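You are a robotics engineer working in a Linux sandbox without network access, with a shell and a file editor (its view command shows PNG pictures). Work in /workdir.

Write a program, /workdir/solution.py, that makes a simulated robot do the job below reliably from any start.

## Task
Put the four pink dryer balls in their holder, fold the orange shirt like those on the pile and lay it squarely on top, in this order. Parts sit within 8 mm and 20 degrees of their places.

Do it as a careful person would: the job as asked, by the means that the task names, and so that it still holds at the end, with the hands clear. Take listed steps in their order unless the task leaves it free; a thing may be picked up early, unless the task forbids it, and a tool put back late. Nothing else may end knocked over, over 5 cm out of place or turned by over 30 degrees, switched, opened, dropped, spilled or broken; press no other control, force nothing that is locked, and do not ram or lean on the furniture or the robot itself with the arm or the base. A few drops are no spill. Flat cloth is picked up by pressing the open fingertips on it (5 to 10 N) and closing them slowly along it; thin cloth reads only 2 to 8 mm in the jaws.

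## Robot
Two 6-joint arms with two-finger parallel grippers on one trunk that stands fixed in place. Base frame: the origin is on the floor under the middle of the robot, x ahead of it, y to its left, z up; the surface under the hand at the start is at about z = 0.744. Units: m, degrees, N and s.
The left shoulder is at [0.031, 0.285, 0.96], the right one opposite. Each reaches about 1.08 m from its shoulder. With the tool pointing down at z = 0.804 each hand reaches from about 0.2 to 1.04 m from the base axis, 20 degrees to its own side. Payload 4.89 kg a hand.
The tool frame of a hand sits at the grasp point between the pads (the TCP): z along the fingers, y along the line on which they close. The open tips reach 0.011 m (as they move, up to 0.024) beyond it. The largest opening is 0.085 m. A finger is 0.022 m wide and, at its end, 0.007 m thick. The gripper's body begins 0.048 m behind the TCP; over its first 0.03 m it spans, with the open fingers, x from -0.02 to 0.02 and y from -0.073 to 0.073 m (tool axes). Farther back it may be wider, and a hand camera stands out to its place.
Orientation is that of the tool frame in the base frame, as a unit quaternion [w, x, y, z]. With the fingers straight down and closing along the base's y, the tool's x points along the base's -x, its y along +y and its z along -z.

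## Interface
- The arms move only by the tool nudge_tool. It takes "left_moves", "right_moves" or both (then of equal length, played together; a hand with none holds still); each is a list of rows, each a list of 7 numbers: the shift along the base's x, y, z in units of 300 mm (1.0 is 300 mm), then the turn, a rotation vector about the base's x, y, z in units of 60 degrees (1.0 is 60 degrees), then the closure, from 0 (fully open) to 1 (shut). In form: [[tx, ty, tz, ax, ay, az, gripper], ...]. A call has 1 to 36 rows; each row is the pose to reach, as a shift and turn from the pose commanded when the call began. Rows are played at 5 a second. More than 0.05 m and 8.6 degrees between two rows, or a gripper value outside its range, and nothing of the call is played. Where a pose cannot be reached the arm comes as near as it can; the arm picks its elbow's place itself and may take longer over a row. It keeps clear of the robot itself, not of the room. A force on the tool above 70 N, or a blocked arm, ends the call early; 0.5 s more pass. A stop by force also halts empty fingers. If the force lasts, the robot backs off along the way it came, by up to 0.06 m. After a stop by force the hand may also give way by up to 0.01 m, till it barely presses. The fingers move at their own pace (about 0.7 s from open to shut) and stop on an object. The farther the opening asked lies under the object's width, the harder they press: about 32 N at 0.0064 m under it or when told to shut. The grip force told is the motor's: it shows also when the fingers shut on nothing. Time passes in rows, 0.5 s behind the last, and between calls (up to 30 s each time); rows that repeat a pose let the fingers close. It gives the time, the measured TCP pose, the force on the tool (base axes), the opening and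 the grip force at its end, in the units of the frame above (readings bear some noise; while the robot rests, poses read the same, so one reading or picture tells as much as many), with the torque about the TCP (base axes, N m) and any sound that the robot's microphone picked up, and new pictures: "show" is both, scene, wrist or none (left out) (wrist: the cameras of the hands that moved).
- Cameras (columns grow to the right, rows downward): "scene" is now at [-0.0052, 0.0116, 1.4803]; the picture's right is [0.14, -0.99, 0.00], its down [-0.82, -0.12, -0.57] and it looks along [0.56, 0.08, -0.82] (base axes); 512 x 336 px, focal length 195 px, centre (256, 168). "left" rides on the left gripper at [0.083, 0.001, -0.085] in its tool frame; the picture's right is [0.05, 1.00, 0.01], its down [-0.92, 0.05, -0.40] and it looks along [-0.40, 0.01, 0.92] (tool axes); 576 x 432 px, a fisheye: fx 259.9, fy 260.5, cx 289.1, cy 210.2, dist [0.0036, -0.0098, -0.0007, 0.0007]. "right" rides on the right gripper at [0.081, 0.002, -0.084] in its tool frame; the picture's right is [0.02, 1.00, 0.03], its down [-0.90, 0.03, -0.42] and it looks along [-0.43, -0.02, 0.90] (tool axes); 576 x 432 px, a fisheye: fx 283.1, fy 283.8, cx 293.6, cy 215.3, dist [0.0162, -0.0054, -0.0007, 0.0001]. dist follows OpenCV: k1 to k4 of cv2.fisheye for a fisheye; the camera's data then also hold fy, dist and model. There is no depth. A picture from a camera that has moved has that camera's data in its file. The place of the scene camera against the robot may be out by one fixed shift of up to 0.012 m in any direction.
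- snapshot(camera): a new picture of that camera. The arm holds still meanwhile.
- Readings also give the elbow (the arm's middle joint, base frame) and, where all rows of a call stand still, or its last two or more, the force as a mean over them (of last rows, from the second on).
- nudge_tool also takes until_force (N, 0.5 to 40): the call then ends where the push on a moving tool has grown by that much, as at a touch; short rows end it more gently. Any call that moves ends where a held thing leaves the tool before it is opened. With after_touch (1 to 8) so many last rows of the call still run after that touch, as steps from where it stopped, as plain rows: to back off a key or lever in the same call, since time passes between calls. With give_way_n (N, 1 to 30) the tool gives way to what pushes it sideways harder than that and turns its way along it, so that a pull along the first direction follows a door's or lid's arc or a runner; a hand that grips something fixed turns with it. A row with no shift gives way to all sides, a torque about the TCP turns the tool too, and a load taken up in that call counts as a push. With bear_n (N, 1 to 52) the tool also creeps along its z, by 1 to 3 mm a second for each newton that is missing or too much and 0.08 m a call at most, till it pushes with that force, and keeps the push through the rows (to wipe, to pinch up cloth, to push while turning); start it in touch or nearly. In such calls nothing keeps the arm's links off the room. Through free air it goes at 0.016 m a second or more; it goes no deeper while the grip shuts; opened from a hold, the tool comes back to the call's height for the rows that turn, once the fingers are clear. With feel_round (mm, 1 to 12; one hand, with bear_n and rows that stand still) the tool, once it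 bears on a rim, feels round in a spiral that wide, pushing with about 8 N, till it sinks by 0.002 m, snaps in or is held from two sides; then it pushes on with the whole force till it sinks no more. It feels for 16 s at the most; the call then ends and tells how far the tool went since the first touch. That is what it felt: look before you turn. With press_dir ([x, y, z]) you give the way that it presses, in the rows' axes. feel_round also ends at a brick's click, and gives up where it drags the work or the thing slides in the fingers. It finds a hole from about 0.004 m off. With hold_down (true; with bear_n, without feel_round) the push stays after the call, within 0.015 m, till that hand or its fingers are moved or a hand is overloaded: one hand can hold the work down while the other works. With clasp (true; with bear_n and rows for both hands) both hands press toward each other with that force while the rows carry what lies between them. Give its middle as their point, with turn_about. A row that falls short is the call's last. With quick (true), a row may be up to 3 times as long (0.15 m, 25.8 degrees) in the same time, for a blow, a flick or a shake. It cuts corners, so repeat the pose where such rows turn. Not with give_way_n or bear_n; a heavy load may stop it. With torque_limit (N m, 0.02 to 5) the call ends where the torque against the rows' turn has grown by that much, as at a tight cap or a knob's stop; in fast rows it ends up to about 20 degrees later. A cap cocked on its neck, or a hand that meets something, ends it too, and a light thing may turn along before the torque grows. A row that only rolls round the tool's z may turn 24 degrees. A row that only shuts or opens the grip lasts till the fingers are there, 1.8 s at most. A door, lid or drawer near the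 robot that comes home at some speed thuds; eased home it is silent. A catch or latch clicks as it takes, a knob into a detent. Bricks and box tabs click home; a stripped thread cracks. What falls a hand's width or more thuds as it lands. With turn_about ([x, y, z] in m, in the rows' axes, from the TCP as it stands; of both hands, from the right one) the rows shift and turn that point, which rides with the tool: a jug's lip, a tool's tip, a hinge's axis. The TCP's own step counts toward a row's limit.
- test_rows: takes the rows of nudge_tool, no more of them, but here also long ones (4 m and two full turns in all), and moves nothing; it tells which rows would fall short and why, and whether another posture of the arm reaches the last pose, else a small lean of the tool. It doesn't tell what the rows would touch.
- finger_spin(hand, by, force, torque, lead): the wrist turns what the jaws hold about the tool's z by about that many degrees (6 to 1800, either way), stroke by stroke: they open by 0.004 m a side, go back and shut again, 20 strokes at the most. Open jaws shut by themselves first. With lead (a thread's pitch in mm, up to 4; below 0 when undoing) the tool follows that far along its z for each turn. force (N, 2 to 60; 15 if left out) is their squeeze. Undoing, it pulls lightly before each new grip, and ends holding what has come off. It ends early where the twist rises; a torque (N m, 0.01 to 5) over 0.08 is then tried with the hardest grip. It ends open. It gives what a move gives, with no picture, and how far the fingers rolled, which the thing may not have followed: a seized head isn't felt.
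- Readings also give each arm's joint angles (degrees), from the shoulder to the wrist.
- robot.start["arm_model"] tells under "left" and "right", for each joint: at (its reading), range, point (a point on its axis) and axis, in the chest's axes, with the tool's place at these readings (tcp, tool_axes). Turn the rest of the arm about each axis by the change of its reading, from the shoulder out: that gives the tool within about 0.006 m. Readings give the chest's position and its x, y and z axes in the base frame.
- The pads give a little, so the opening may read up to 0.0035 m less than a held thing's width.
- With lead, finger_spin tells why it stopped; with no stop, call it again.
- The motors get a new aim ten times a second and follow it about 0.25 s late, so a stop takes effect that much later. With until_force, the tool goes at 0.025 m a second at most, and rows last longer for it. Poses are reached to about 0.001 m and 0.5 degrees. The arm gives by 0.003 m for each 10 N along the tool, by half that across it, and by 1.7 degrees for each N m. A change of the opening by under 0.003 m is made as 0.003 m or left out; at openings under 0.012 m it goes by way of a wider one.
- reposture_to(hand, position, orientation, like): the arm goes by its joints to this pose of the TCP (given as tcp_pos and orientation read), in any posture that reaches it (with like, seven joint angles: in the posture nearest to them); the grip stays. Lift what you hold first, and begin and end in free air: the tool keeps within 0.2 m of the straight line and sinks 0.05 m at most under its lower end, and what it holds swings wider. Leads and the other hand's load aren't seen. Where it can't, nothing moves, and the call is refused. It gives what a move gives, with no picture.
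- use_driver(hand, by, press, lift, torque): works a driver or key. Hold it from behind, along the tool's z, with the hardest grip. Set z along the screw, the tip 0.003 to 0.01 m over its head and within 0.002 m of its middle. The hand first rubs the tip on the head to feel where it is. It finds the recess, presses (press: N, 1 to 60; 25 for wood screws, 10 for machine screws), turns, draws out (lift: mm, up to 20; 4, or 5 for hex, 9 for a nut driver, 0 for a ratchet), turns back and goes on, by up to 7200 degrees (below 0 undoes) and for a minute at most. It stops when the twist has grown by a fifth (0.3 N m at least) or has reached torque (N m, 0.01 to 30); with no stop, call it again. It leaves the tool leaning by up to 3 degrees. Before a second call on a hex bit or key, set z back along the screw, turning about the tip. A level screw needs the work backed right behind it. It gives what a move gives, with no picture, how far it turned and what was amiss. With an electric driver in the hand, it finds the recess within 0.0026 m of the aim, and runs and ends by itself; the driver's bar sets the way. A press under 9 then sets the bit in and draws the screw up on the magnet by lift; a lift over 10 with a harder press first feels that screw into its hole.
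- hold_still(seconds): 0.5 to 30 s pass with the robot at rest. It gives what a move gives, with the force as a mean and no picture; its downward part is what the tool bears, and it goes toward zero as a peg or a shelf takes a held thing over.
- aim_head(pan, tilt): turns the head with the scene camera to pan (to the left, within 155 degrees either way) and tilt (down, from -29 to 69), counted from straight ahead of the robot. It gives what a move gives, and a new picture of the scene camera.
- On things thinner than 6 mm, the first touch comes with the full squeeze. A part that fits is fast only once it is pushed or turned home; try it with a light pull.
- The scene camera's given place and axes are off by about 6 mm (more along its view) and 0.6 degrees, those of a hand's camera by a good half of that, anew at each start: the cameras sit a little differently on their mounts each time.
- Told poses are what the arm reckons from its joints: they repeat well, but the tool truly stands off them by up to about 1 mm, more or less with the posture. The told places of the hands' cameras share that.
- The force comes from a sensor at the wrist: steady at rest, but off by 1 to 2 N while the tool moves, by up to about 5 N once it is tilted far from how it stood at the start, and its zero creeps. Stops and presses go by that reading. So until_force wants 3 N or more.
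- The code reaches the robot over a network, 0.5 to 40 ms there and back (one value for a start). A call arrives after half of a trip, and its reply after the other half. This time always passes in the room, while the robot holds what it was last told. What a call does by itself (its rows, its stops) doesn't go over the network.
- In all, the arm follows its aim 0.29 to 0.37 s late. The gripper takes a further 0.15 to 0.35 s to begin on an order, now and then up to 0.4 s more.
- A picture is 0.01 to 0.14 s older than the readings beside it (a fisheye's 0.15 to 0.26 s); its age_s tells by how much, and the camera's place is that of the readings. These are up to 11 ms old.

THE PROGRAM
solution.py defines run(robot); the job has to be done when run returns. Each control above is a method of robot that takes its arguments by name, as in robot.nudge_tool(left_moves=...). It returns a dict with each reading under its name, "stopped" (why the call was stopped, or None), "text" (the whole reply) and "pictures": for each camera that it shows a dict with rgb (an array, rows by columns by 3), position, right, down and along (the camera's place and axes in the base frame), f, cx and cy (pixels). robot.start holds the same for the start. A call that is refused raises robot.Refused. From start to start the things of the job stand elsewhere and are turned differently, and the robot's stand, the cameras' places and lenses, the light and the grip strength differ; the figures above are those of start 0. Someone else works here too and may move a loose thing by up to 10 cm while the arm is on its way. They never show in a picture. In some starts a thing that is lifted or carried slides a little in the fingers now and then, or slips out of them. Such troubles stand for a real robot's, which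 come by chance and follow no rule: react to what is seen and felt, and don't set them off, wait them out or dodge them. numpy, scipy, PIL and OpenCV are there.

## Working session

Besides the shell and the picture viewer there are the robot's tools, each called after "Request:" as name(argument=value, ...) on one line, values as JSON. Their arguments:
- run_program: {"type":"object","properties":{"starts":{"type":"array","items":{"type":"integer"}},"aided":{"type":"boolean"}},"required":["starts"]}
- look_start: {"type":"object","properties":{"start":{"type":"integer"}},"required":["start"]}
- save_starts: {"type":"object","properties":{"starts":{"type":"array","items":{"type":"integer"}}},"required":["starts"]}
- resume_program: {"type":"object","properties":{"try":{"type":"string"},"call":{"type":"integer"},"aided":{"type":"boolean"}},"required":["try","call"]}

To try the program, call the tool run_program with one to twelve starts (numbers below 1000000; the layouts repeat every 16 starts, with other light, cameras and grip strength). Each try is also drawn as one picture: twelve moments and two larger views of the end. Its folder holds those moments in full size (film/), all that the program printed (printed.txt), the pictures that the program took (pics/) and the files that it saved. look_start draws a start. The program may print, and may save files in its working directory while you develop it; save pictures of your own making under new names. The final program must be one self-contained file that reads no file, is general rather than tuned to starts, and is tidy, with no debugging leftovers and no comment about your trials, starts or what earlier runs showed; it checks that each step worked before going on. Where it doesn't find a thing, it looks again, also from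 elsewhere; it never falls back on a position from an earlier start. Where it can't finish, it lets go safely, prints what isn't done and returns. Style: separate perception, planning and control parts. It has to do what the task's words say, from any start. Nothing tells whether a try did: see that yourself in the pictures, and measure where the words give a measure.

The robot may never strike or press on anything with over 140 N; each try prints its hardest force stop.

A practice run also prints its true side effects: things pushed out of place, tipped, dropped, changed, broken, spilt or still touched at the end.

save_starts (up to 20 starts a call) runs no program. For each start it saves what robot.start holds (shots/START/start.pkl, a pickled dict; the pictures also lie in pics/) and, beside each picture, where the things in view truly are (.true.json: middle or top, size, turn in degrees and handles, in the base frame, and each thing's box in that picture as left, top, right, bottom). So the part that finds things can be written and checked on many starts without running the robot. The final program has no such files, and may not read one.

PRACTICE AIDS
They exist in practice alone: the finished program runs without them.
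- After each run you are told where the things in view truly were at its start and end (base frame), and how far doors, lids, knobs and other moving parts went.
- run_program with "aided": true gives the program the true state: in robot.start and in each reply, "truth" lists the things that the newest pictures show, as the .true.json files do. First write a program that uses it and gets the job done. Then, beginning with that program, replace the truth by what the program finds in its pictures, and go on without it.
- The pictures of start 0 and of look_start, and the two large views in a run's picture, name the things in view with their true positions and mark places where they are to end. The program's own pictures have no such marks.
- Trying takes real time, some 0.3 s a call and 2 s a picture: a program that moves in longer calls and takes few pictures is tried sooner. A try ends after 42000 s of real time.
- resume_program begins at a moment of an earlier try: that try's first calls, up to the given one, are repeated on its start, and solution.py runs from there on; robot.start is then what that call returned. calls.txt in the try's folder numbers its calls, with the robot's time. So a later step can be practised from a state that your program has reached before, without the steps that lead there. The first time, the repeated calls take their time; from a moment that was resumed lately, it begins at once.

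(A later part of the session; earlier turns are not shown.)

```bash
cd /workdir/dev; cat src/45_shirt.py
```

```text
class ClothHandling:
    """Pinching, carrying, releasing and looking at the shirt on the table."""

    def __init__(self, rig, scene):
        self.rig, self.scene = rig, scene
        self.yaws = {}

    def move(self, *legs):
        self._check_arrival(self.rig.move(*legs))

    def travel(self, poses, *then):
        """Take some hands to poses while an idle one waits on its own side."""
        idle = {hand: self.aside(hand) for hand in HANDS if not self.holds(hand)}
        self._check_arrival(self.rig.travel({**idle, **poses}, self.scene.clear_z, *then))

    def _check_arrival(self, arrived):
        if not arrived:
            self.rig.back_off()
            raise Setback("an arm was held up")

    def aside(self, hand):
        return Pose(np.array([0.42, 0.58 * SIDE[hand], self.scene.z + 0.3]), tool_axes(0), FULL_GAP)

    def holds(self, hand):
        return self.rig.aim[hand].gap == 0 and self.rig.gap(hand) > 0.0012

    def check_hold(self, *hands):
        if not all(self.holds(hand) for hand in hands):
            raise Setback("the shirt is not in the fingers")

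    def view(self, centre, height, slant=0.22):
        """Look down on a place with the nearer hand."""
        hand = nearer_hand(centre)
        yaw = self.scene.table.yaw / 2 if height > 0.38 else None
        self.travel({hand: viewpoint(hand, at(centre, self.scene.z), height, yaw, slant, 9)._replace(gap=FULL_GAP)},
                    pause(2))
        return self.rig.look(hand)

    def outline(self, view, centre, level):
        shape = Silhouette(view, self.scene.table, centre, self.scene.z + level)
        if shape.area < 0.002:
            raise Setback("the shirt is not where it was expected")
        self.scene.heap = shape.places.mean(0)
        return shape

    def silhouette(self, centre, height=0.46, level=0.004):
        return self.outline(self.view(centre, height), centre, level)

    def packet(self, near, level=0.0):
        """The folded shirt's silhouette and rectangle, where it lies about as the box `near`."""
        shape = self.outline(self.view(near.centre, level + 0.29, 0.05), near.centre, level + 0.014)
        return shape, shape.rectangle(near.yaw)

    def look_at_pile(self):
        scene = self.scene
        for height in (0.33, 0.45, 0.3, 0.36, 0.27):
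            pile = find_top_shirt(self.view(scene.pile.centre, height, 0.05), scene.table, scene.pile.centre)
            if pile is not None:
                shift, scene.pile = distance(pile.centre, scene.pile.centre), pile
                if shift < 0.03:
                    return pile
        raise Stuck("the top shirt of the pile is not to be seen")

    def pinch(self, spots, gap=0.04):
        """Press the open fingertips on the cloth and shut them along it.

        A spot is a place, a yaw and, if the hand is to turn far afterwards, that swing.
        """
        z = self.scene.z
        rots = {hand: level_jaws(hand, at(spot[0], z), nearest_yaw(hand, *spot), gap).rot
                for hand, spot in spots.items()}

        def poses(hands, height, opening):
            return {hand: tips_pose(at(spots[hand][0], z + height), rots[hand], opening) for hand in hands}

        self.yaws.update({hand: yaw_of(rot[:, 1]) - 90 for hand, rot in rots.items()})
        self.travel(poses(spots, 0.04, gap), Leg(poses(spots, 0.0005, gap), 0.07), pause(1),
                    Leg(poses(spots, 0.001, 0.0), rows=3))
        empty = [hand for hand in spots if not self.holds(hand)]
        if empty:
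            self.move(Leg(poses(empty, 0.025, 0.0), SLOW), Leg({hand: Pose(gap=gap + 0.02) for hand in empty}),
                      Leg(poses(empty, -0.0005, gap + 0.02), 0.05), pause(1), Leg(poses(empty, 0.0, 0.0), rows=6))
        self.check_hold(*spots)

    def scoop(self, grips, frame, rots, gaps):
        """Work one fingertip of each hand under an edge, up to its grip, while the jaws close in steps."""
        def poses(share, height, gap):
            return {hand: lower_tip_pose(grip.tip(frame, self.scene.z + height, share * (grip.depth + 0.008)),
                                         rots[hand], gap) for hand, grip in grips.items()}

        self.travel(poses(1, 0.04, gaps[0]), Leg(poses(1, 0.0, gaps[0]), 0.07))
        for share, gap in zip(np.linspace(1, 0, len(gaps))[1:], gaps[1:]):
            self.move(Leg({hand: Pose(gap=gap) for hand in grips}), Leg(poses(share, 0.0, gap), 0.05))
        self.move(Leg({hand: Pose(gap=0.0) for hand in grips}))
        self.check_hold(*grips)

    def press(self, strokes, yaw, gap, level):
        """Bring the fingertips down to a level at the start of each stroke and draw them to its end."""
        hand, z = nearer_hand(*strokes[0]), self.scene.z + level
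        rot = level_jaws(hand, at(strokes[0][0], z), nearest_yaw(hand, strokes[0][0], yaw), gap).rot
        legs = []
        for start, end in strokes:
            above, down, across, away = ({hand: tips_pose(at(place, z + height), rot, gap)} for place, height
                                         in ((start, 0.048), (start, 0.0), (end, 0.0), (end, 0.048)))
            legs += [Leg(above), Leg(down, 0.08), pause(1), Leg(across, 0.04, eased=True), Leg(away, 0.12)]
        self.travel(legs[0].poses, *legs[1:])

    def held(self, hand, place, height, swing=0.0):
        """The pose that brings what a hand pinches over a place, turned by `swing`."""
        return leaned(hand, at(place, self.scene.z + height), tool_axes(self.yaws[hand] + swing))

    def release(self, hands, gap=0.04, rows=1):
        aim = self.rig.aim
        opened = {hand: Pose(aim[hand].pos + (tip_reach(0) - tip_reach(gap)) * aim[hand].rot[:, 2], gap=gap)
                  for hand in hands}
        self.move(Leg(opened, rows=rows), pause(1),
                  Leg({hand: Pose(aim[hand].pos - 0.04 * aim[hand].rot[:, 2] + 0.02 * UP) for hand in hands}))

    def put_down(self):
        """Let go of the shirt, low over the open part of the table, and draw the hands back."""
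        rig, scene = self.rig, self.scene
        for hand in sorted(HANDS, key=self.holds):
            if self.holds(hand) and not self.holds(OTHER[hand]) and rig.tips(hand)[2] > scene.z + 0.05:
                spot = plan_fold_frame(scene.table, scene.room).origin
                low = level_jaws(hand, at(spot, scene.z + 0.06), outward_yaw(hand, spot), 0.0)
                rig.travel({OTHER[hand]: self.aside(OTHER[hand])}, scene.clear_z)
                rig.travel({hand: low}, np.clip(rig.aim[hand].pos[2], scene.z + 0.35, scene.z + 0.55))
            here = rig.aim[hand]
            rig.move(Leg({hand: Pose(gap=max(here.gap, 0.04))}), pause(1),
                     Leg({hand: Pose(here.pos + 0.04 * UP - 0.06 * here.rot[:, 2])}, SLOW))


class Unfolding(ClothHandling):
    """Turns the shirt, however it lies, into one that lies flat on its front with its sleeves spread."""

    CUFF_TO_CUFF = 0.76
    hold_bearing, began_at_hem = 0.0, False

    def run(self):
        """Returns the silhouette and the axes of the flat shirt."""
        goal = plan_fold_frame(self.scene.table, self.scene.room)
        shape = self._find_shirt()
        hem = find_hem(shape, goal.yaw)
        self.began_at_hem = not self.began_at_hem and hem is not None and hem_lies_free(shape, hem)
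        if not self.began_at_hem:
            self._take_body(shape)
            shape, hem = self._lay_by_cuffs("left", 0.6)
        for _ in range(3):
            shape, frame = self._spread_sleeves(*self._lay_by_hem(shape, hem, goal))
            if not shows_front(self.view(frame.to_base([0, -0.14]), 0.19, 0.05), self.scene.table, frame):
                return shape, frame
            cuffs = {hand: find_cuff(shape, frame, -SIDE[hand]) for hand in HANDS}
            hand = "left" if reach_cost("left", cuffs["left"][0]) < 0.17 else "right"
            self.pinch({hand: cuffs[hand]}, 0.06)
            shape, hem = self._lay_by_cuffs(hand, 0.8)
        raise Setback("the shirt does not come to lie on its front")

    def _find_shirt(self):
        scene = self.scene
        for lookout in range(len(scene.LOOKOUTS) + 2):
            shape = Silhouette(self.view(scene.heap, 0.42), scene.table, scene.heap, scene.z + 0.004)
            if shape.area > 0.012:
                shift, scene.heap = distance(scene.heap, shape.places.mean(0)), shape.places.mean(0)
                if shift < 0.08:
                    return shape
            else:
                sightings = (find_heap(view, Grid((0.65, 0.0), 1.0, 0.004), scene.z) for view in scene.overview(lookout))
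                scene.heap = next((place for place in sightings if place is not None), scene.heap)
        raise Stuck("the orange shirt is not to be seen on the table")

    def _take_body(self, shape):
        """Get the shirt's body into the left hand, by another part of it each time."""
        scene = self.scene
        if reach_cost("left", scene.heap) > 0.1:
            self._take_body_with("right", shape)
            self._hang(Trail(0.0, "right", plan_fold_frame(scene.table, scene.room).origin, None), 0.6)
            self.put_down()
            shape = self._find_shirt()
        self._take_body_with("left", shape)

    def _take_body_with(self, hand, shape):
        self.hold_bearing += 137.5
        spot = find_body_hold(shape, self.scene.room, self.hold_bearing)
        heights = (0.028, 0.018, 0.009) if spot is None else (0.028,) if shape.area < 0.06 else ()
        if any(self._grab_heap(hand, height) for height in heights):
            return
        if spot is None:
            raise Setback("the shirt was not caught")
        self.pinch({hand: (spot, outward_yaw(hand, spot))})

    def _grab_heap(self, hand, height):
        """Take hold of the top of the crumpled shirt, after a last look from close by."""
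        scene = self.scene
        for _ in range(4):
            spot, ground = scene.heap, scene.ground(scene.heap, 0.04)
            low = level_jaws(hand, at(spot, ground + height), outward_yaw(hand, spot), 0.05)
            self.travel({hand: Pose(low.pos - 0.13 * low.rot[:, 2], low.rot, FULL_GAP)}, pause(2))
            self.outline(self.rig.look(hand), spot, ground - scene.z + 0.03)
            if distance(spot, scene.heap) < 0.035:
                break
        self.move(Leg({hand: low._replace(pos=low.pos + 0.06 * UP)}), Leg({hand: low}, SLOW),
                  Leg({hand: Pose(gap=0.0)}))
        return self.holds(hand)

    def _take_cuffs(self, holder, first_height):
        """Get one cuff into each hand: the lowest point of a hanging shirt is a cuff."""
        scene = self.scene
        trail = plan_trail(scene.table, scene.room, holder)
        self.rig.face(at(trail.start, scene.z + 0.2))
        for height in (first_height, 0.8, 0.8):
            self._hang(trail, height)
            length = hanging_length(self.rig.look("scene"), at(trail.start, scene.z + height), scene.z)
            if length > 0.62:
                return self._take_lowest_point(trail, self.CUFF_TO_CUFF, OTHER[holder])
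            self._take_lowest_point(trail, length, holder)
        raise Setback("no cuff came to hang lowest")

    def _hang(self, trail, height):
        """Lift the shirt over the start of the trail, straight up at first where other things are near."""
        holder, here = trail.holder, self.rig.aim[trail.holder].pos[:2]
        self.yaws[holder] = outward_yaw(holder, trail.start)
        first = here if self.scene.room(here) < 0.06 else (here + trail.start) / 2
        self.move(Leg({holder: self.held(holder, first, 0.38), OTHER[holder]: self.aside(OTHER[holder])}, BRISK),
                  Leg({holder: self.held(holder, trail.start, height - 0.08)}, BRISK),
                  Leg({holder: self.held(holder, trail.start, height)}), pause(2))
        self.scene.heap = trail.start
        self.check_hold(holder)

    def _take_lowest_point(self, trail, length, taker):
        """Trail the hanging shirt's tip out on the table and pinch it with `taker`."""
        scene, holder = self.scene, trail.holder
        if taker == holder:
            low = self.held(holder, trail.end, 0.07)
        else:
            low = self.held(holder, 0.85 * trail.end + 0.15 * trail.start, length - 0.24)
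        self.move(Leg({holder: self.held(holder, trail.start, max(length, 0.2) + 0.02)}, BRISK),
                  Leg({holder: low}, 0.35, eased=True))
        self.check_hold(holder)
        if taker == holder:
            self.release([holder], 0.07)
        spot = 0.8 * trail.start + 0.2 * trail.end
        watch = viewpoint(taker, at(spot if taker == holder else trail.start, scene.z), 0.27, scene.table.yaw)
        self.move(Leg({taker: watch._replace(gap=FULL_GAP)}, BRISK), pause(1))
        shape = self.outline(self.rig.look(taker), spot, 0.006)
        self.pinch({taker: shape.far_end(trail.end + 0.6 * unit(trail.end - trail.start))}, 0.06)

    def _pair(self, frame):
        """A function that gives both hands' poses for what they hold, at (u, v) and its mirror."""
        swing = wrap(frame.yaw + 90 - yaw_of(self.rig.tips("left") - self.rig.tips("right")))
        return lambda u, v, height: {hand: self.held(hand, frame.to_base([SIDE[hand] * u, v]), height, swing)
                                     for hand in HANDS}

    def _lay_by_cuffs(self, holder, first_height):
        """Stretch the shirt between its cuffs and draw it onto the table, so that its hem lies free."""
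        rig, scene = self.rig, self.scene
        self._take_cuffs(holder, first_height)
        frame = plan_cuff_frame(scene.table, scene.room)
        both = self._pair(frame)
        raised = {hand: Pose(at(pose.pos, max(pose.pos[2], scene.z + 0.2))) for hand, pose in rig.aim.items()}
        self.move(Leg(raised, 0.3), Leg(both(0.31, 0.2, 0.31), 0.3))
        rig.move(Leg(both(0.39, 0.2, 0.31), 0.025), until_force=3)
        self.check_hold(*HANDS)
        half = distance(rig.tips("left"), rig.tips("right")) / 2 - 0.008
        self.move(Leg(both(half, 0.3, 0.26)), pause(2), Leg(both(half, 0.07, 0.04)), Leg(both(half, 0, 0.012), 0.15))
        self.release(HANDS)
        shape = self.silhouette(frame.to_base([0, 0.1]), 0.4)
        hem = find_hem(shape, frame.yaw)
        if hem is None or not hem_lies_free(shape, hem):
            raise Setback("the hem does not lie free")
        return shape, hem

    def _lay_by_hem(self, shape, hem, goal):
        """Hang the shirt from the corners of its hem and draw it out on the table, collar first."""
        corners = {hand: find_hem_corner(shape, hem, SIDE[hand], 0.012) for hand in HANDS}
        self.pinch({hand: (corners[hand], hem.yaw) for hand in HANDS}, 0.03)
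        half = distance(*corners.values()) / 2 - 0.005
        here, there = self._pair(Frame(hem.origin, hem.yaw)), self._pair(goal)
        self.move(Leg(here(half, 0.17, 0.1)), Leg(here(half, 0.14, 0.42), 0.3), Leg(there(half, -0.1, 0.52)),
                  Leg(there(half, -0.33, 0.49)), pause(2))
        self.check_hold(*HANDS)
        self.move(*[Leg(there(half, v, height)) for v, height in ((-0.33, 0.44), (-0.28, 0.375), (-0.14, 0.32), (0.12, 0.045))],
                  Leg(there(half, 0.175, 0.012), 0.15), Leg(there(half, 0.185, 0.002), SLOW))
        self.release(HANDS, 0.03, 3)
        return self._flat_shirt(goal.to_base([0, -0.04]), goal.yaw)

    def _flat_shirt(self, centre, yaw, least_scale=0.93):
        shape = self.silhouette(centre)
        frame = find_body(shape, yaw)
        if frame is None or frame.scale < least_scale:
            raise Setback("the shirt does not lie flat")
        return shape, frame

    def _spread_sleeves(self, shape, frame):
        """Lay both sleeves out to the sides, and stroke out a pleat that this leaves across the back."""
        full_scale = frame.scale
        for _ in range(3):
            cuffs = {hand: find_cuff(shape, frame, SIDE[hand])
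                     for hand in HANDS if not sleeve_spread(shape, frame, SIDE[hand])}
            if not cuffs or any(distance(frame.to_local(place), (0, 0.1)) < 0.285 for place, _ in cuffs.values()):
                break
            self._swing_out(shape, frame, cuffs)
            shape, frame = self._flat_shirt(frame.to_base([0, -0.02]), frame.yaw, 0.78)
        pleat = (full_scale - frame.scale) * (HEM_CORNER[1] - NECK_POINT[1])
        if pleat > 0.01:
            yoke = frame.to_base([0, NECK_POINT[1] + 0.04])
            self.press([(yoke, yoke - pleat * heading(frame.yaw))], frame.yaw, 0.07, 0.0005)
            shape, frame = self._flat_shirt(frame.to_base([0, -0.02]), frame.yaw)
        if min(np.abs(list(shape.span(frame, -0.12, 0.04).values()))) < 0.28:
            raise Setback("the sleeves do not lie spread")
        return shape, frame

    def _swing_out(self, shape, frame, cuffs):
        ways = {hand: FROM_UNDER if sleeve_turned_under(shape, frame, SIDE[hand]) else FROM_OVER for hand in cuffs}
        self.pinch({hand: (*cuffs[hand], -SIDE[hand] * ways[hand].swing) for hand in cuffs})
        paths = {hand: [self.held(hand, *step) for step in spreading_path(
            hand, frame, cuffs[hand][0], self.yaws[hand], self.scene.table, ways[hand])] for hand in cuffs}
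        self.move(*[Leg(poses, 0.18) for poses in in_step(paths)])
        self.release(cuffs, 0.04, 3)


class Folding(ClothHandling):
    """Folds the flat shirt: both sides with their sleeves onto its back, then the collar to the hem."""

    SLEEVE_PINCH = 0.04
    BULGE = 0.011
    HEM_TUCK = 0.052

    def run(self, shape, frame):
        """Returns the rectangle of the folded shirt, its yaw toward its collar."""
        half = self.scene.pile.size.mean() / 2 - self.BULGE
        ends = [find_sleeve_end(shape, frame, SIDE[hand]) for hand in HANDS]
        top, bottom = frame.scale * NECK_POINT[1], frame.scale * HEM_CORNER[1]
        frame = Frame(frame.origin, frame.yaw)
        for end in ends:
            self._fold_side(frame, end, half)
        shape = self.silhouette(frame.origin, 0.36, 0.01)
        for _ in range(2):
            wide = [hand for hand, u in shape.span(frame, 0.15, 0.25).items() if abs(u) > half + 0.014]
            if not wide:
                break
            for hand in wide:
                self._fold_hem_corner(frame, shape.span(frame, bottom - 0.045, bottom - 0.025)[hand], bottom - 0.035)
            shape = self.silhouette(frame.origin, 0.36, 0.01)
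        self._fold_in_half(shape, frame, top, bottom)
        return self.packet(Box(frame.to_base([0, bottom - half]), None, frame.yaw))

    def _fold_side(self, frame, sleeve_end, half):
        """Take the end of a sleeve to its mirror image, so that the side follows, and then toward the hem."""
        path = side_fold_path(frame, sleeve_end, half, self.SLEEVE_PINCH)
        hand = nearer_hand(sleeve_end, *(step[0] for step in path))
        self.pinch({hand: (sleeve_end, frame.yaw)}, self.SLEEVE_PINCH)
        self.move(*[Leg({hand: self.held(hand, *step)}, 0.2) for step in path[:5]], pause(1),
                  *[Leg({hand: self.held(hand, *step)}, 0.2) for step in path[5:]])
        self.check_hold(hand)
        self.release([hand], 0.035)

    def _fold_hem_corner(self, frame, edge, v):
        """Turn in a corner of the hem that has not followed its side."""
        side = np.sign(edge)
        corner = frame.to_base([edge - side * 0.01, v])
        hand = nearer_hand(corner)
        self.pinch({hand: (corner, frame.yaw)}, 0.03)
        self.move(*[Leg({hand: self.held(hand, frame.to_base([side * u, v]), height)}, SLOW)
                    for u, height in ((0.09, 0.02), (self.HEM_TUCK + 0.015, 0.024), (self.HEM_TUCK, 0.01))])
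        self.release([hand], 0.02)

    def _fold_in_half(self, shape, frame, top, bottom):
        """Take both shoulders from the sides and turn them over onto the hem."""
        scene, aim = self.scene, self.rig.aim
        start, end = top + 0.04, bottom - 0.03
        edges = shape.span(frame, start - 0.01, start + 0.01)
        plans = {hand: plan_half_fold(hand, frame, edges[hand] - SIDE[hand] * SHOULDER_DEPTH, start, end,
                                      scene.z, scene.ground) for hand in HANDS}
        self.scoop({hand: plans[hand].grip for hand in HANDS}, frame, {hand: plans[hand].rot for hand in HANDS},
                   (0.045, 0.028, 0.014))
        self.move(*[Leg(poses, 0.2) for poses in in_step({hand: plans[hand].path for hand in HANDS})])
        self.move(Leg({hand: Pose(gap=0.025) for hand in HANDS}),
                  Leg({hand: Pose(aim[hand].pos - 0.05 * aim[hand].rot[:, 2]) for hand in HANDS}, SLOW))


class Stacking(ClothHandling):
    """Lays the folded shirt on the pile. It hangs from its open end on the way, which keeps it folded."""

    SIDE_YIELD, COLLAR_YIELD = 0.005, 0.016

    def run(self, shape, packet):
        """Returns the silhouette and the rectangle of the shirt as it then lies on the pile."""
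        scene = self.scene
        pile, level = self.look_at_pile(), scene.z + PILE_HEIGHT
        v = packet.size[0] / 2 - 0.04
        edges = shape.span(Frame(packet.centre, packet.yaw), v - 0.01, v + 0.01)
        places = {hand: (edges[hand] - SIDE[hand] * SIDE_DEPTH, v) for hand in HANDS}
        carry = plan_side_carry(places, packet, scene.z, advanced(pile, self.SIDE_YIELD), level, scene.ground)
        if carry is None:
            hand = nearer_hand(pile.centre)
            packet = self._hand_over(places, packet, hand)
            carry = plan_carry({hand: collar_grip(hand, packet, pile)}, packet, scene.z,
                               advanced(pile, self.COLLAR_YIELD), level, scene.ground)
        if carry is None:
            raise Setback("the arms find no way to the pile")
        self._carry(carry, packet)
        self._pat_flat(self._smooth_corners(pile))
        return self.packet(pile, PILE_HEIGHT)

    def _hand_over(self, places, packet, hand):
        """Lay the packet where the one hand that reaches the pile can take it."""
        scene = self.scene
        for box in islice(stopovers(scene.table, scene.room, scene.ground, packet, scene.pile, hand), 6):
            carry = plan_side_carry(places, packet, scene.z, box, scene.z, scene.ground)
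            if carry is not None:
                self._carry(carry, packet)
                return self.packet(box)[1]
        return packet

    def _carry(self, carry, packet):
        self.scoop(carry.grips, Frame(packet.centre, packet.yaw), carry.rots, (0.08, 0.06, 0.042, 0.024))
        self.move(*[Leg(poses, SLOW) for poses in carry.rising])
        slack = self._pull_taut(carry.rising[-1]) if len(carry.grips) > 1 else 0.0
        self.check_hold(*carry.grips)
        crossing, laying, (opened, withdrawn, raised) = ([parted(poses, slack) for poses in steps]
                                                         for steps in (carry.crossing, carry.laying, carry.leaving))
        self.move(*[Leg(poses) for poses in crossing], pause(1))
        self.check_hold(*carry.grips)
        self.move(*[Leg(poses, 0.08) for poses in laying])
        self.move(Leg(opened, 0.03), pause(1), Leg(withdrawn, 0.06), Leg(raised, 0.15))

    def _pull_taut(self, poses):
        """Move both hands apart till the cloth between them draws. Returns the slack that each took up."""
        self.rig.move(Leg(parted(poses, 0.011), 0.006), until_force=3)
        return np.mean([distance(self.rig.aim[hand].pos, pose.pos) for hand, pose in poses.items()]) - 0.003

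    def _smooth_corners(self, pile):
        """Stroke the shoulders out over the corners of the pile. Returns the shirt's rectangle."""
        shape, packet = self.packet(pile, PILE_HEIGHT)
        for _ in range(4):
            stroke = plan_corner_stroke(shape, packet, pile)
            if stroke is None:
                break
            self.press([stroke], pile.yaw, 0.0, PILE_HEIGHT + 0.003)
            shape, packet = self.packet(pile, PILE_HEIGHT)
        return packet

    def _pat_flat(self, packet):
        places = Frame(packet.centre, packet.yaw).to_base(PATS)
        self.press(list(zip(places, places)), packet.yaw + 90, 0.03, PILE_HEIGHT + 0.013)
```

```bash
cd /workdir/dev; cat t25.py; python3 t25.py 024 81 71 79; cat ed.py; ls exp; cat exp/lab.py exp/full.py exp/pre.py | head -220
```

```text
"all looks at the packet from the table to the end"
import cv2,sys; from util import *; from lib import *
rows=[]
for s in sys.argv[2:]:
    r=f'{sys.argv[1]}_start{s}'; sc=scene(r); fs=[f for f in views(r) if 'packet' in pv(f)['who']]; ims=[]
    for f in fs:
        d=pv(f); F=Frame(sc.pile.centre,sc.pile.yaw); t=shirt(d)
        if distance(t['centre'][:2],F.origin)>.1: continue
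        im,px=inframe(View(d['pic']),F,sc.z+.088,-.12,.12,-.12,.12,.0011,0)
        cv2.polylines(im,[px(mirrored([(.5,-.5),(.5,.5)])*sc.pile.size[::-1])],True,(0,0,255),1)
        for c in t['corners']: cv2.circle(im,tuple(px(F.to_local(c)).tolist()),3,(0,255,255),-1)
        ims.append(label(im,s+f" top {t['top_z']-sc.z-.071:.3f}"))
    rows.append(np.hstack(ims))
w=1750; lines=[[]]
for x in rows:
    if sum(i.shape[1] for i in lines[-1])+x.shape[1]>w: lines.append([])
    lines[-1].append(x)
grid([np.hstack(l) for l in lines],1)
def rep(f,a,b,n=1):
    f='/workdir/dev/'+f; s=open(f).read(); assert s.count(a)>=1,(f,a); assert n==0 or s.count(a)==n,(f,a,s.count(a)); open(f,'w').write(s.replace(a,b))
def between(f,a,b,new):
    f='/workdir/dev/'+f; s=open(f).read(); i=s.index(a); j=s.index(b,i+1) if b else len(s); open(f,'w').write(s[:i]+new+s[j:])
b12.py
b14.py
b23.py
balls.py
cl.py
col.py
e10.py
e11.py
e12.py
e13.py
e14.py
e25.py
e3.py
e4.py
e5.py
e6.py
e7.py
e8.py
e9.py
full.py
lab.py
labrun.py
pre.py
def _stereo(cl, frame, v, level, tag, h=0.26):
    hand=nearer_hand(frame.to_base([0,v])); pics=[]
    cl.view(frame.to_base([0,v]), level+h, 0.05); base=cl.rig.aim[hand]
    for d in ((0,0),(0,.06),(-.06,0),(0,-.06)):
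        if any(d): cl.rig.move(Leg({hand:Pose(base.pos+at(d,0))},BRISK),pause(2))
        pics.append(cl.rig.robot.snapshot(camera=hand)['pictures'][hand])
    t=cl.rig.robot.shirt; z=cl.scene.z+level
    if t: print('STEREO',tag,cl.rig.robot.n,f"top {1000*(t['top_z']-z):.0f} mean {1000*(t['centre'][2]-z):.0f}")
    _pickle.dump({'pics':pics,'frame':(frame.to_base([0,v]),frame.yaw),'z':z,'truth':t,'tag':tag},open(f'st{cl.rig.robot.n:03d}_{tag}.pkl','wb'))
def _pat(cl, places, level, lean=68, gap=0.06, low=0.012, yaw=None):
    hand=nearer_hand(*places); z=cl.scene.z+level
    rot=tool_axes(outward_yaw(hand,places[0]) if yaw is None else nearest_yaw(hand,places[0],yaw),lean)
    P=lambda p,h:{hand:tips_pose(at(p,z+h),rot,gap)}
    print('PAT strain',[strain(hand,P(p,low)[hand],cl.scene.ground) for p in places])
    cl.travel(P(places[0],.06),*[l for p in places for l in (Leg(P(p,.05)),Leg(P(p,low),.12),pause(1),Leg(P(p,.05),.12))])
def _resume(robot,run):
    robot=_Spy(robot); rig=Rig(robot); sc=_restore(rig,run); _save(sc); return rig,sc
def _fmt(x):
    if isinstance(x,Silhouette): return f'<area {x.area:.3f}>'
    if isinstance(x,dict): return '{'+' '.join(f'{k}:{_fmt(v)}' for k,v in x.items())+'}'
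    if isinstance(x,(tuple,list,np.ndarray)): return '('+','.join(_fmt(v) for v in x)+')'
    return f'{x:.3f}' if isinstance(x,float) else str(x)
def _trace(owner,name):
    f=owner[name] if isinstance(owner,dict) else getattr(owner,name)
    def g(*a,**k):
        r=f(*a,**k); print('   >',name,_fmt(r)); return r
    if isinstance(owner,dict): owner[name]=g
    else: setattr(owner,name,g)
for _n in ('find_body','find_sleeve_end','sleeve_turned_under','shows_front','find_neckline','hanging_length','plan_fold_frame','plan_cuff_frame','find_top_shirt','collar_grip'): _trace(globals(),_n)
for _n in ('span','rectangle'): _trace(Silhouette,_n)
_pc=plan_carry
def plan_carry(*a):
    c=_pc(*a)
    if c: print('   > carry',_fmt(c.grips),[[np.degrees(np.arcsin(np.abs(p.rot[2,1::-1]))).round().tolist() for p in st.values()] for st in c.laying])
    return c
def _logged(name):
    f=globals()[name]
    def g(shape,packet,pile):
        print('   FLAW',name,f(shape,packet,pile),'size',_fmt(packet.size),'pile',_fmt(pile.size),'out',_fmt(float(np.percentile(box_distance(packet,shape.outline),99))),'off',_fmt(Frame(pile.centre,pile.yaw).to_local(packet.centre)),'skew',_fmt(float(wrap(packet.yaw-pile.yaw))))
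        return f(shape,packet,pile) if _STRICT else None
    globals()[name]=g
_STRICT=True
_logged('fold_flaw'); _logged('stack_flaw')
_plain_run,_plain_fold=run,fold_and_stack
def fold_and_stack(rig,scene):
    _save(scene); print('BALLS DONE',rig.robot.n)
    try: return _plain_fold(rig,scene)
    finally: _save(scene)
def run(robot):
    import traceback
    try: _plain_run(_Spy(robot))
    except Exception: print(traceback.format_exc())
import os
START=int(os.getcwd().split('start')[-1].split('_')[0]) if 'start' in os.getcwd() else -1
def _save(sc): _pickle.dump({k:(v.__dict__ if k=='table' else tuple(v) if isinstance(v,Box) else v) for k,v in sc.__dict__.items() if k!='rig'},open('scene.pkl','wb'))
def _restore(rig,run):
    sc=Scene(rig); d=_pickle.load(open(f'/workdir/runs/{run}/scene.pkl','rb')); sc.__dict__.update(d)
    sc.table=Table(d['table']['corner'],d['table']['yaw'],d['table']['z']); sc.holder=Box(*d['holder']); sc.pile=Box(*d['pile']); return sc
def _begin(robot):
    robot=_Spy(robot); rig=Rig(robot); sc=Scene(rig)
    sc.survey(); BallStowing(rig,sc).run(); _save(sc); print('BALLS DONE',robot.n); return robot,rig,sc
def _mirror(P):
    P=np.array(P,float); return np.vstack([P,P[::-1]*[-1,1]])
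```

View /workdir/pics/m.png

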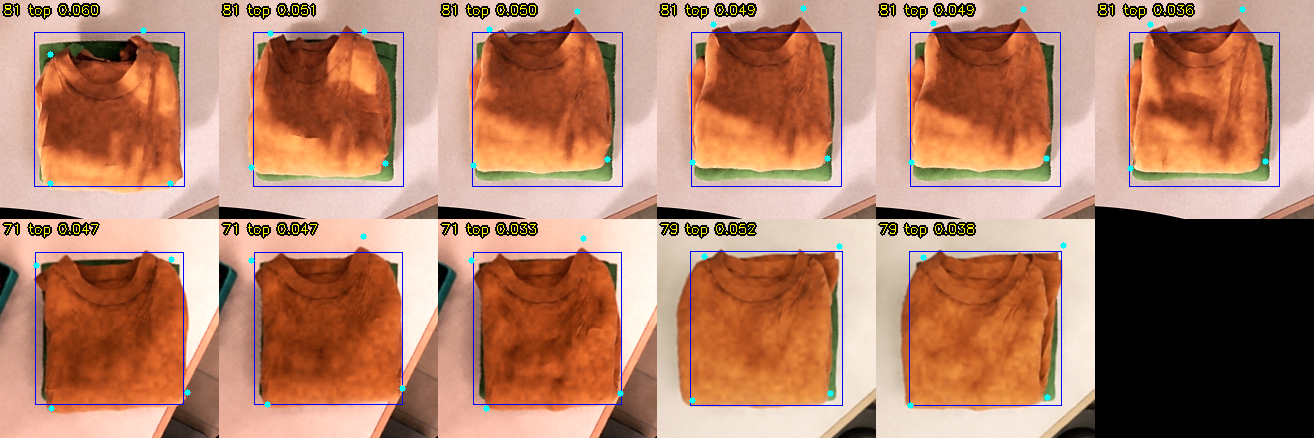

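```bash
cd /workdir/dev; cat ev.sh; cat fin.py; for s in $(ls -d ../runs/024_start* | sed 's/.*start//'); do echo "== $s"; grep -h "FLAW\|> carry" ../runs/024_start$s/log.txt | tail -4 | cut -c1-260; done
```

```text
#!/bin/bash
# ev.sh batch : compact list of events
cd /workdir/runs; for d in $1_start*; do echo "== ${d#*start} $(grep -E '^\[' $d/log.txt | tail -1 | grep -oE ' t=[0-9]+|real=[0-9]+' | tr '\n' ' ')"; grep -E "Beginning|FLAW|Not done|Trace|Error|out of reach|STOP" $d/log.txt | grep -v "as much as was asked\|row 1 (row 1\|touch_down\|STOP force\|STOP until" | sed 's/ *TEXT//; s/, approached as far as the arm can//; s/Beginning again with the shirt/AGAIN/; s/ *FLAW / /' | awk '{k=$0; sub(/^ (fold|stack)_flaw/,"",k); if(k!=p) print; p=k}' | cut -c1-150; done
"fin.py batch : true corners of the shirt and of the pile's top shirt in the pile's axes, mm"
import sys,os,glob; from util import *; from lib import *
for r in sorted(glob.glob(f'/workdir/runs/{sys.argv[1]}_*')):
    r=os.path.basename(r); sc=scene(r); fs=[f for f in views(r) if 'packet' in pv(f)['who']]
    if not fs: continue
    d=pv(fs[-1]); t=shirt(d); F=Frame(sc.pile.centre,sc.pile.yaw)
    if distance(t['centre'][:2],F.origin)>.1: continue
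    p=max([t for t in truth(int(r.split('start')[1])%16) if 'folded' in t['name']],key=lambda t:t['centre'][2])
    o=lambda C:sorted((F.to_local(np.array(C))*1000).round().astype(int).tolist(),key=yaw_of)
    print(r[9:],o(t['corners']),'neck',o([t['neck']])[0],'pile',o(p['corners']))
== 64
   FLAW fold_flaw None size (0.170,0.174) pile (0.168,0.166) out 0.008 off (0.564,-0.236) skew 6.007
   > carry {left:((0.060,0.045),0.030,-90.000,-1.000,20.000) right:((-0.060,0.045),0.030,90.000,1.000,20.000)} [[[43.0, 28.0], [31.0, 19.0]], [[53.0, 19.0], [40.0, 19.0]], [[50.0, 0.0], [50.0, 0.0]]]
   FLAW fold_flaw None size (0.171,0.169) pile (0.167,0.165) out 0.007 off (-0.000,-0.006) skew 3.196
   FLAW stack_flaw None size (0.171,0.169) pile (0.167,0.165) out 0.007 off (-0.000,-0.006) skew 3.196
== 67
   FLAW fold_flaw None size (0.181,0.193) pile (0.176,0.171) out 0.004 off (0.380,-0.275) skew 28.448
   > carry {left:((0.072,0.050),0.030,-90.000,-1.000,20.000) right:((-0.066,0.050),0.030,90.000,1.000,20.000)} [[[43.0, 28.0], [17.0, 28.0]], [[53.0, 19.0], [31.0, 19.0]], [[50.0, 0.0], [40.0, 0.0]]]
   FLAW fold_flaw None size (0.181,0.188) pile (0.175,0.171) out 0.008 off (0.000,0.005) skew -0.155
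   FLAW stack_flaw None size (0.181,0.188) pile (0.175,0.171) out 0.008 off (0.000,0.005) skew -0.155
== 68
   FLAW fold_flaw None size (0.174,0.192) pile (0.176,0.172) out 0.006 off (0.430,-0.283) skew 30.644
   > carry {left:((0.058,0.047),0.036,-90.000,-1.000,60.000) right:((-0.058,0.047),0.036,90.000,1.000,-0.000)} [[[54.0, 14.0], [34.0, 30.0]], [[63.0, 14.0], [46.0, 20.0]], [[47.0, 10.0], [50.0, 0.0]]]
   FLAW stack_flaw the shirt does not lie squarely on the pile size (0.178,0.189) pile (0.176,0.173) out 0.003 off (-0.018,-0.002) skew -4.014
== 70
   FLAW fold_flaw None size (0.176,0.168) pile (0.173,0.169) out 0.008 off (0.305,0.482) skew -53.506
   > carry {left:((0.050,0.048),0.030,-90.000,-1.000,-20.000) right:((-0.052,0.048),0.030,90.000,1.000,-0.000)} [[[44.0, 19.0], [29.0, 10.0]], [[40.0, 19.0], [46.0, 20.0]], [[50.0, 0.0], [50.0, 0.0]]]
   FLAW fold_flaw None size (0.165,0.168) pile (0.173,0.169) out 0.012 off (0.003,0.002) skew -2.870
   FLAW stack_flaw None size (0.165,0.168) pile (0.173,0.169) out 0.012 off (0.003,0.002) skew -2.870
== 71
   FLAW fold_flaw None size (0.169,0.161) pile (0.167,0.163) out 0.006 off (0.481,-0.224) skew 24.422
   > carry {left:((0.051,0.045),0.030,-90.000,-1.000,0.000) right:((-0.051,0.045),0.030,90.000,1.000,-0.000)} [[[34.0, 30.0], [19.0, 20.0]], [[42.0, 30.0], [29.0, 10.0]], [[46.0, 20.0], [49.0, 10.0]]]
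   FLAW fold_flaw None size (0.166,0.151) pile (0.168,0.164) out 0.006 off (-0.002,-0.005) skew 3.348
   FLAW stack_flaw None size (0.166,0.151) pile (0.168,0.164) out 0.006 off (-0.002,-0.005) skew 3.348
== 72
   FLAW fold_flaw None size (0.181,0.180) pile (0.173,0.168) out 0.007 off (0.391,0.473) skew -26.988
   > carry {left:((0.062,0.050),0.030,-90.000,-1.000,-20.000) right:((-0.057,0.050),0.030,90.000,1.000,-0.000)} [[[36.0, 9.0], [34.0, 30.0]], [[40.0, 19.0], [46.0, 20.0]], [[50.0, 0.0], [50.0, 0.0]]]
   FLAW fold_flaw None size (0.179,0.184) pile (0.173,0.167) out 0.006 off (-0.001,0.005) skew 1.129
   FLAW stack_flaw None size (0.179,0.184) pile (0.173,0.167) out 0.006 off (-0.001,0.005) skew 1.129
== 74
== 76
   FLAW fold_flaw None size (0.170,0.166) pile (0.173,0.168) out 0.005 off (0.011,0.411) skew -88.643
   > carry {left:((0.054,0.045),0.030,-90.000,-1.000,-20.000) right:((-0.054,0.045),0.030,90.000,1.000,-0.000)} [[[52.0, 9.0], [9.0, 30.0]], [[50.0, 0.0], [19.0, 20.0]], [[52.0, 9.0], [10.0, 0.0]]]
   FLAW fold_flaw None size (0.169,0.162) pile (0.174,0.169) out 0.005 off (0.012,0.001) skew -4.271
   FLAW stack_flaw None size (0.169,0.162) pile (0.174,0.169) out 0.005 off (0.012,0.001) skew -4.271
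== 77
   FLAW fold_flaw None size (0.178,0.166) pile (0.171,0.166) out 0.002 off (0.253,0.547) skew -45.409
   > carry {left:((0.048,0.049),0.036,-90.000,-1.000,0.000) right:((-0.047,0.049),0.036,90.000,1.000,-0.000)} [[[39.0, 10.0], [34.0, 30.0]], [[49.0, 10.0], [46.0, 20.0]], [[50.0, 0.0], [50.0, 0.0]]]
   FLAW fold_flaw None size (0.175,0.156) pile (0.171,0.166) out 0.002 off (-0.002,-0.000) skew -0.274
   FLAW stack_flaw None size (0.175,0.156) pile (0.171,0.166) out 0.002 off (-0.002,-0.000) skew -0.274
== 79
   FLAW fold_flaw None size (0.175,0.171) pile (0.170,0.167) out 0.004 off (0.420,-0.172) skew 30.356
   > carry {left:((0.053,0.047),0.030,-90.000,-1.000,0.000) right:((-0.056,0.047),0.030,90.000,1.000,-40.000)} [[[34.0, 30.0], [53.0, 23.0]], [[46.0, 20.0], [59.0, 15.0]], [[50.0, 0.0], [50.0, 0.0]]]
   FLAW fold_flaw None size (0.168,0.166) pile (0.170,0.167) out 0.006 off (0.007,-0.003) skew -1.059
   FLAW stack_flaw None size (0.168,0.166) pile (0.170,0.167) out 0.006 off (0.007,-0.003) skew -1.059
== 81
   > carry {left:((0.044,0.044),0.030,-90.000,-1.000,20.000) right:((-0.046,0.044),0.030,90.000,1.000,-0.000)} [[[43.0, 28.0], [34.0, 30.0]], [[53.0, 19.0], [46.0, 20.0]], [[50.0, 0.0], [50.0, 0.0]]]
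   > carry {right:((0.000,0.038),0.048,180.000,1,0.000)} [[[10.0, 0.0]], [[30.0, 0.0]], [[50.0, 0.0]]]
   FLAW fold_flaw None size (0.154,0.150) pile (0.169,0.166) out 0.007 off (0.007,0.011) skew 1.600
   FLAW stack_flaw None size (0.154,0.150) pile (0.169,0.166) out 0.007 off (0.007,0.011) skew 1.600
== 97
```

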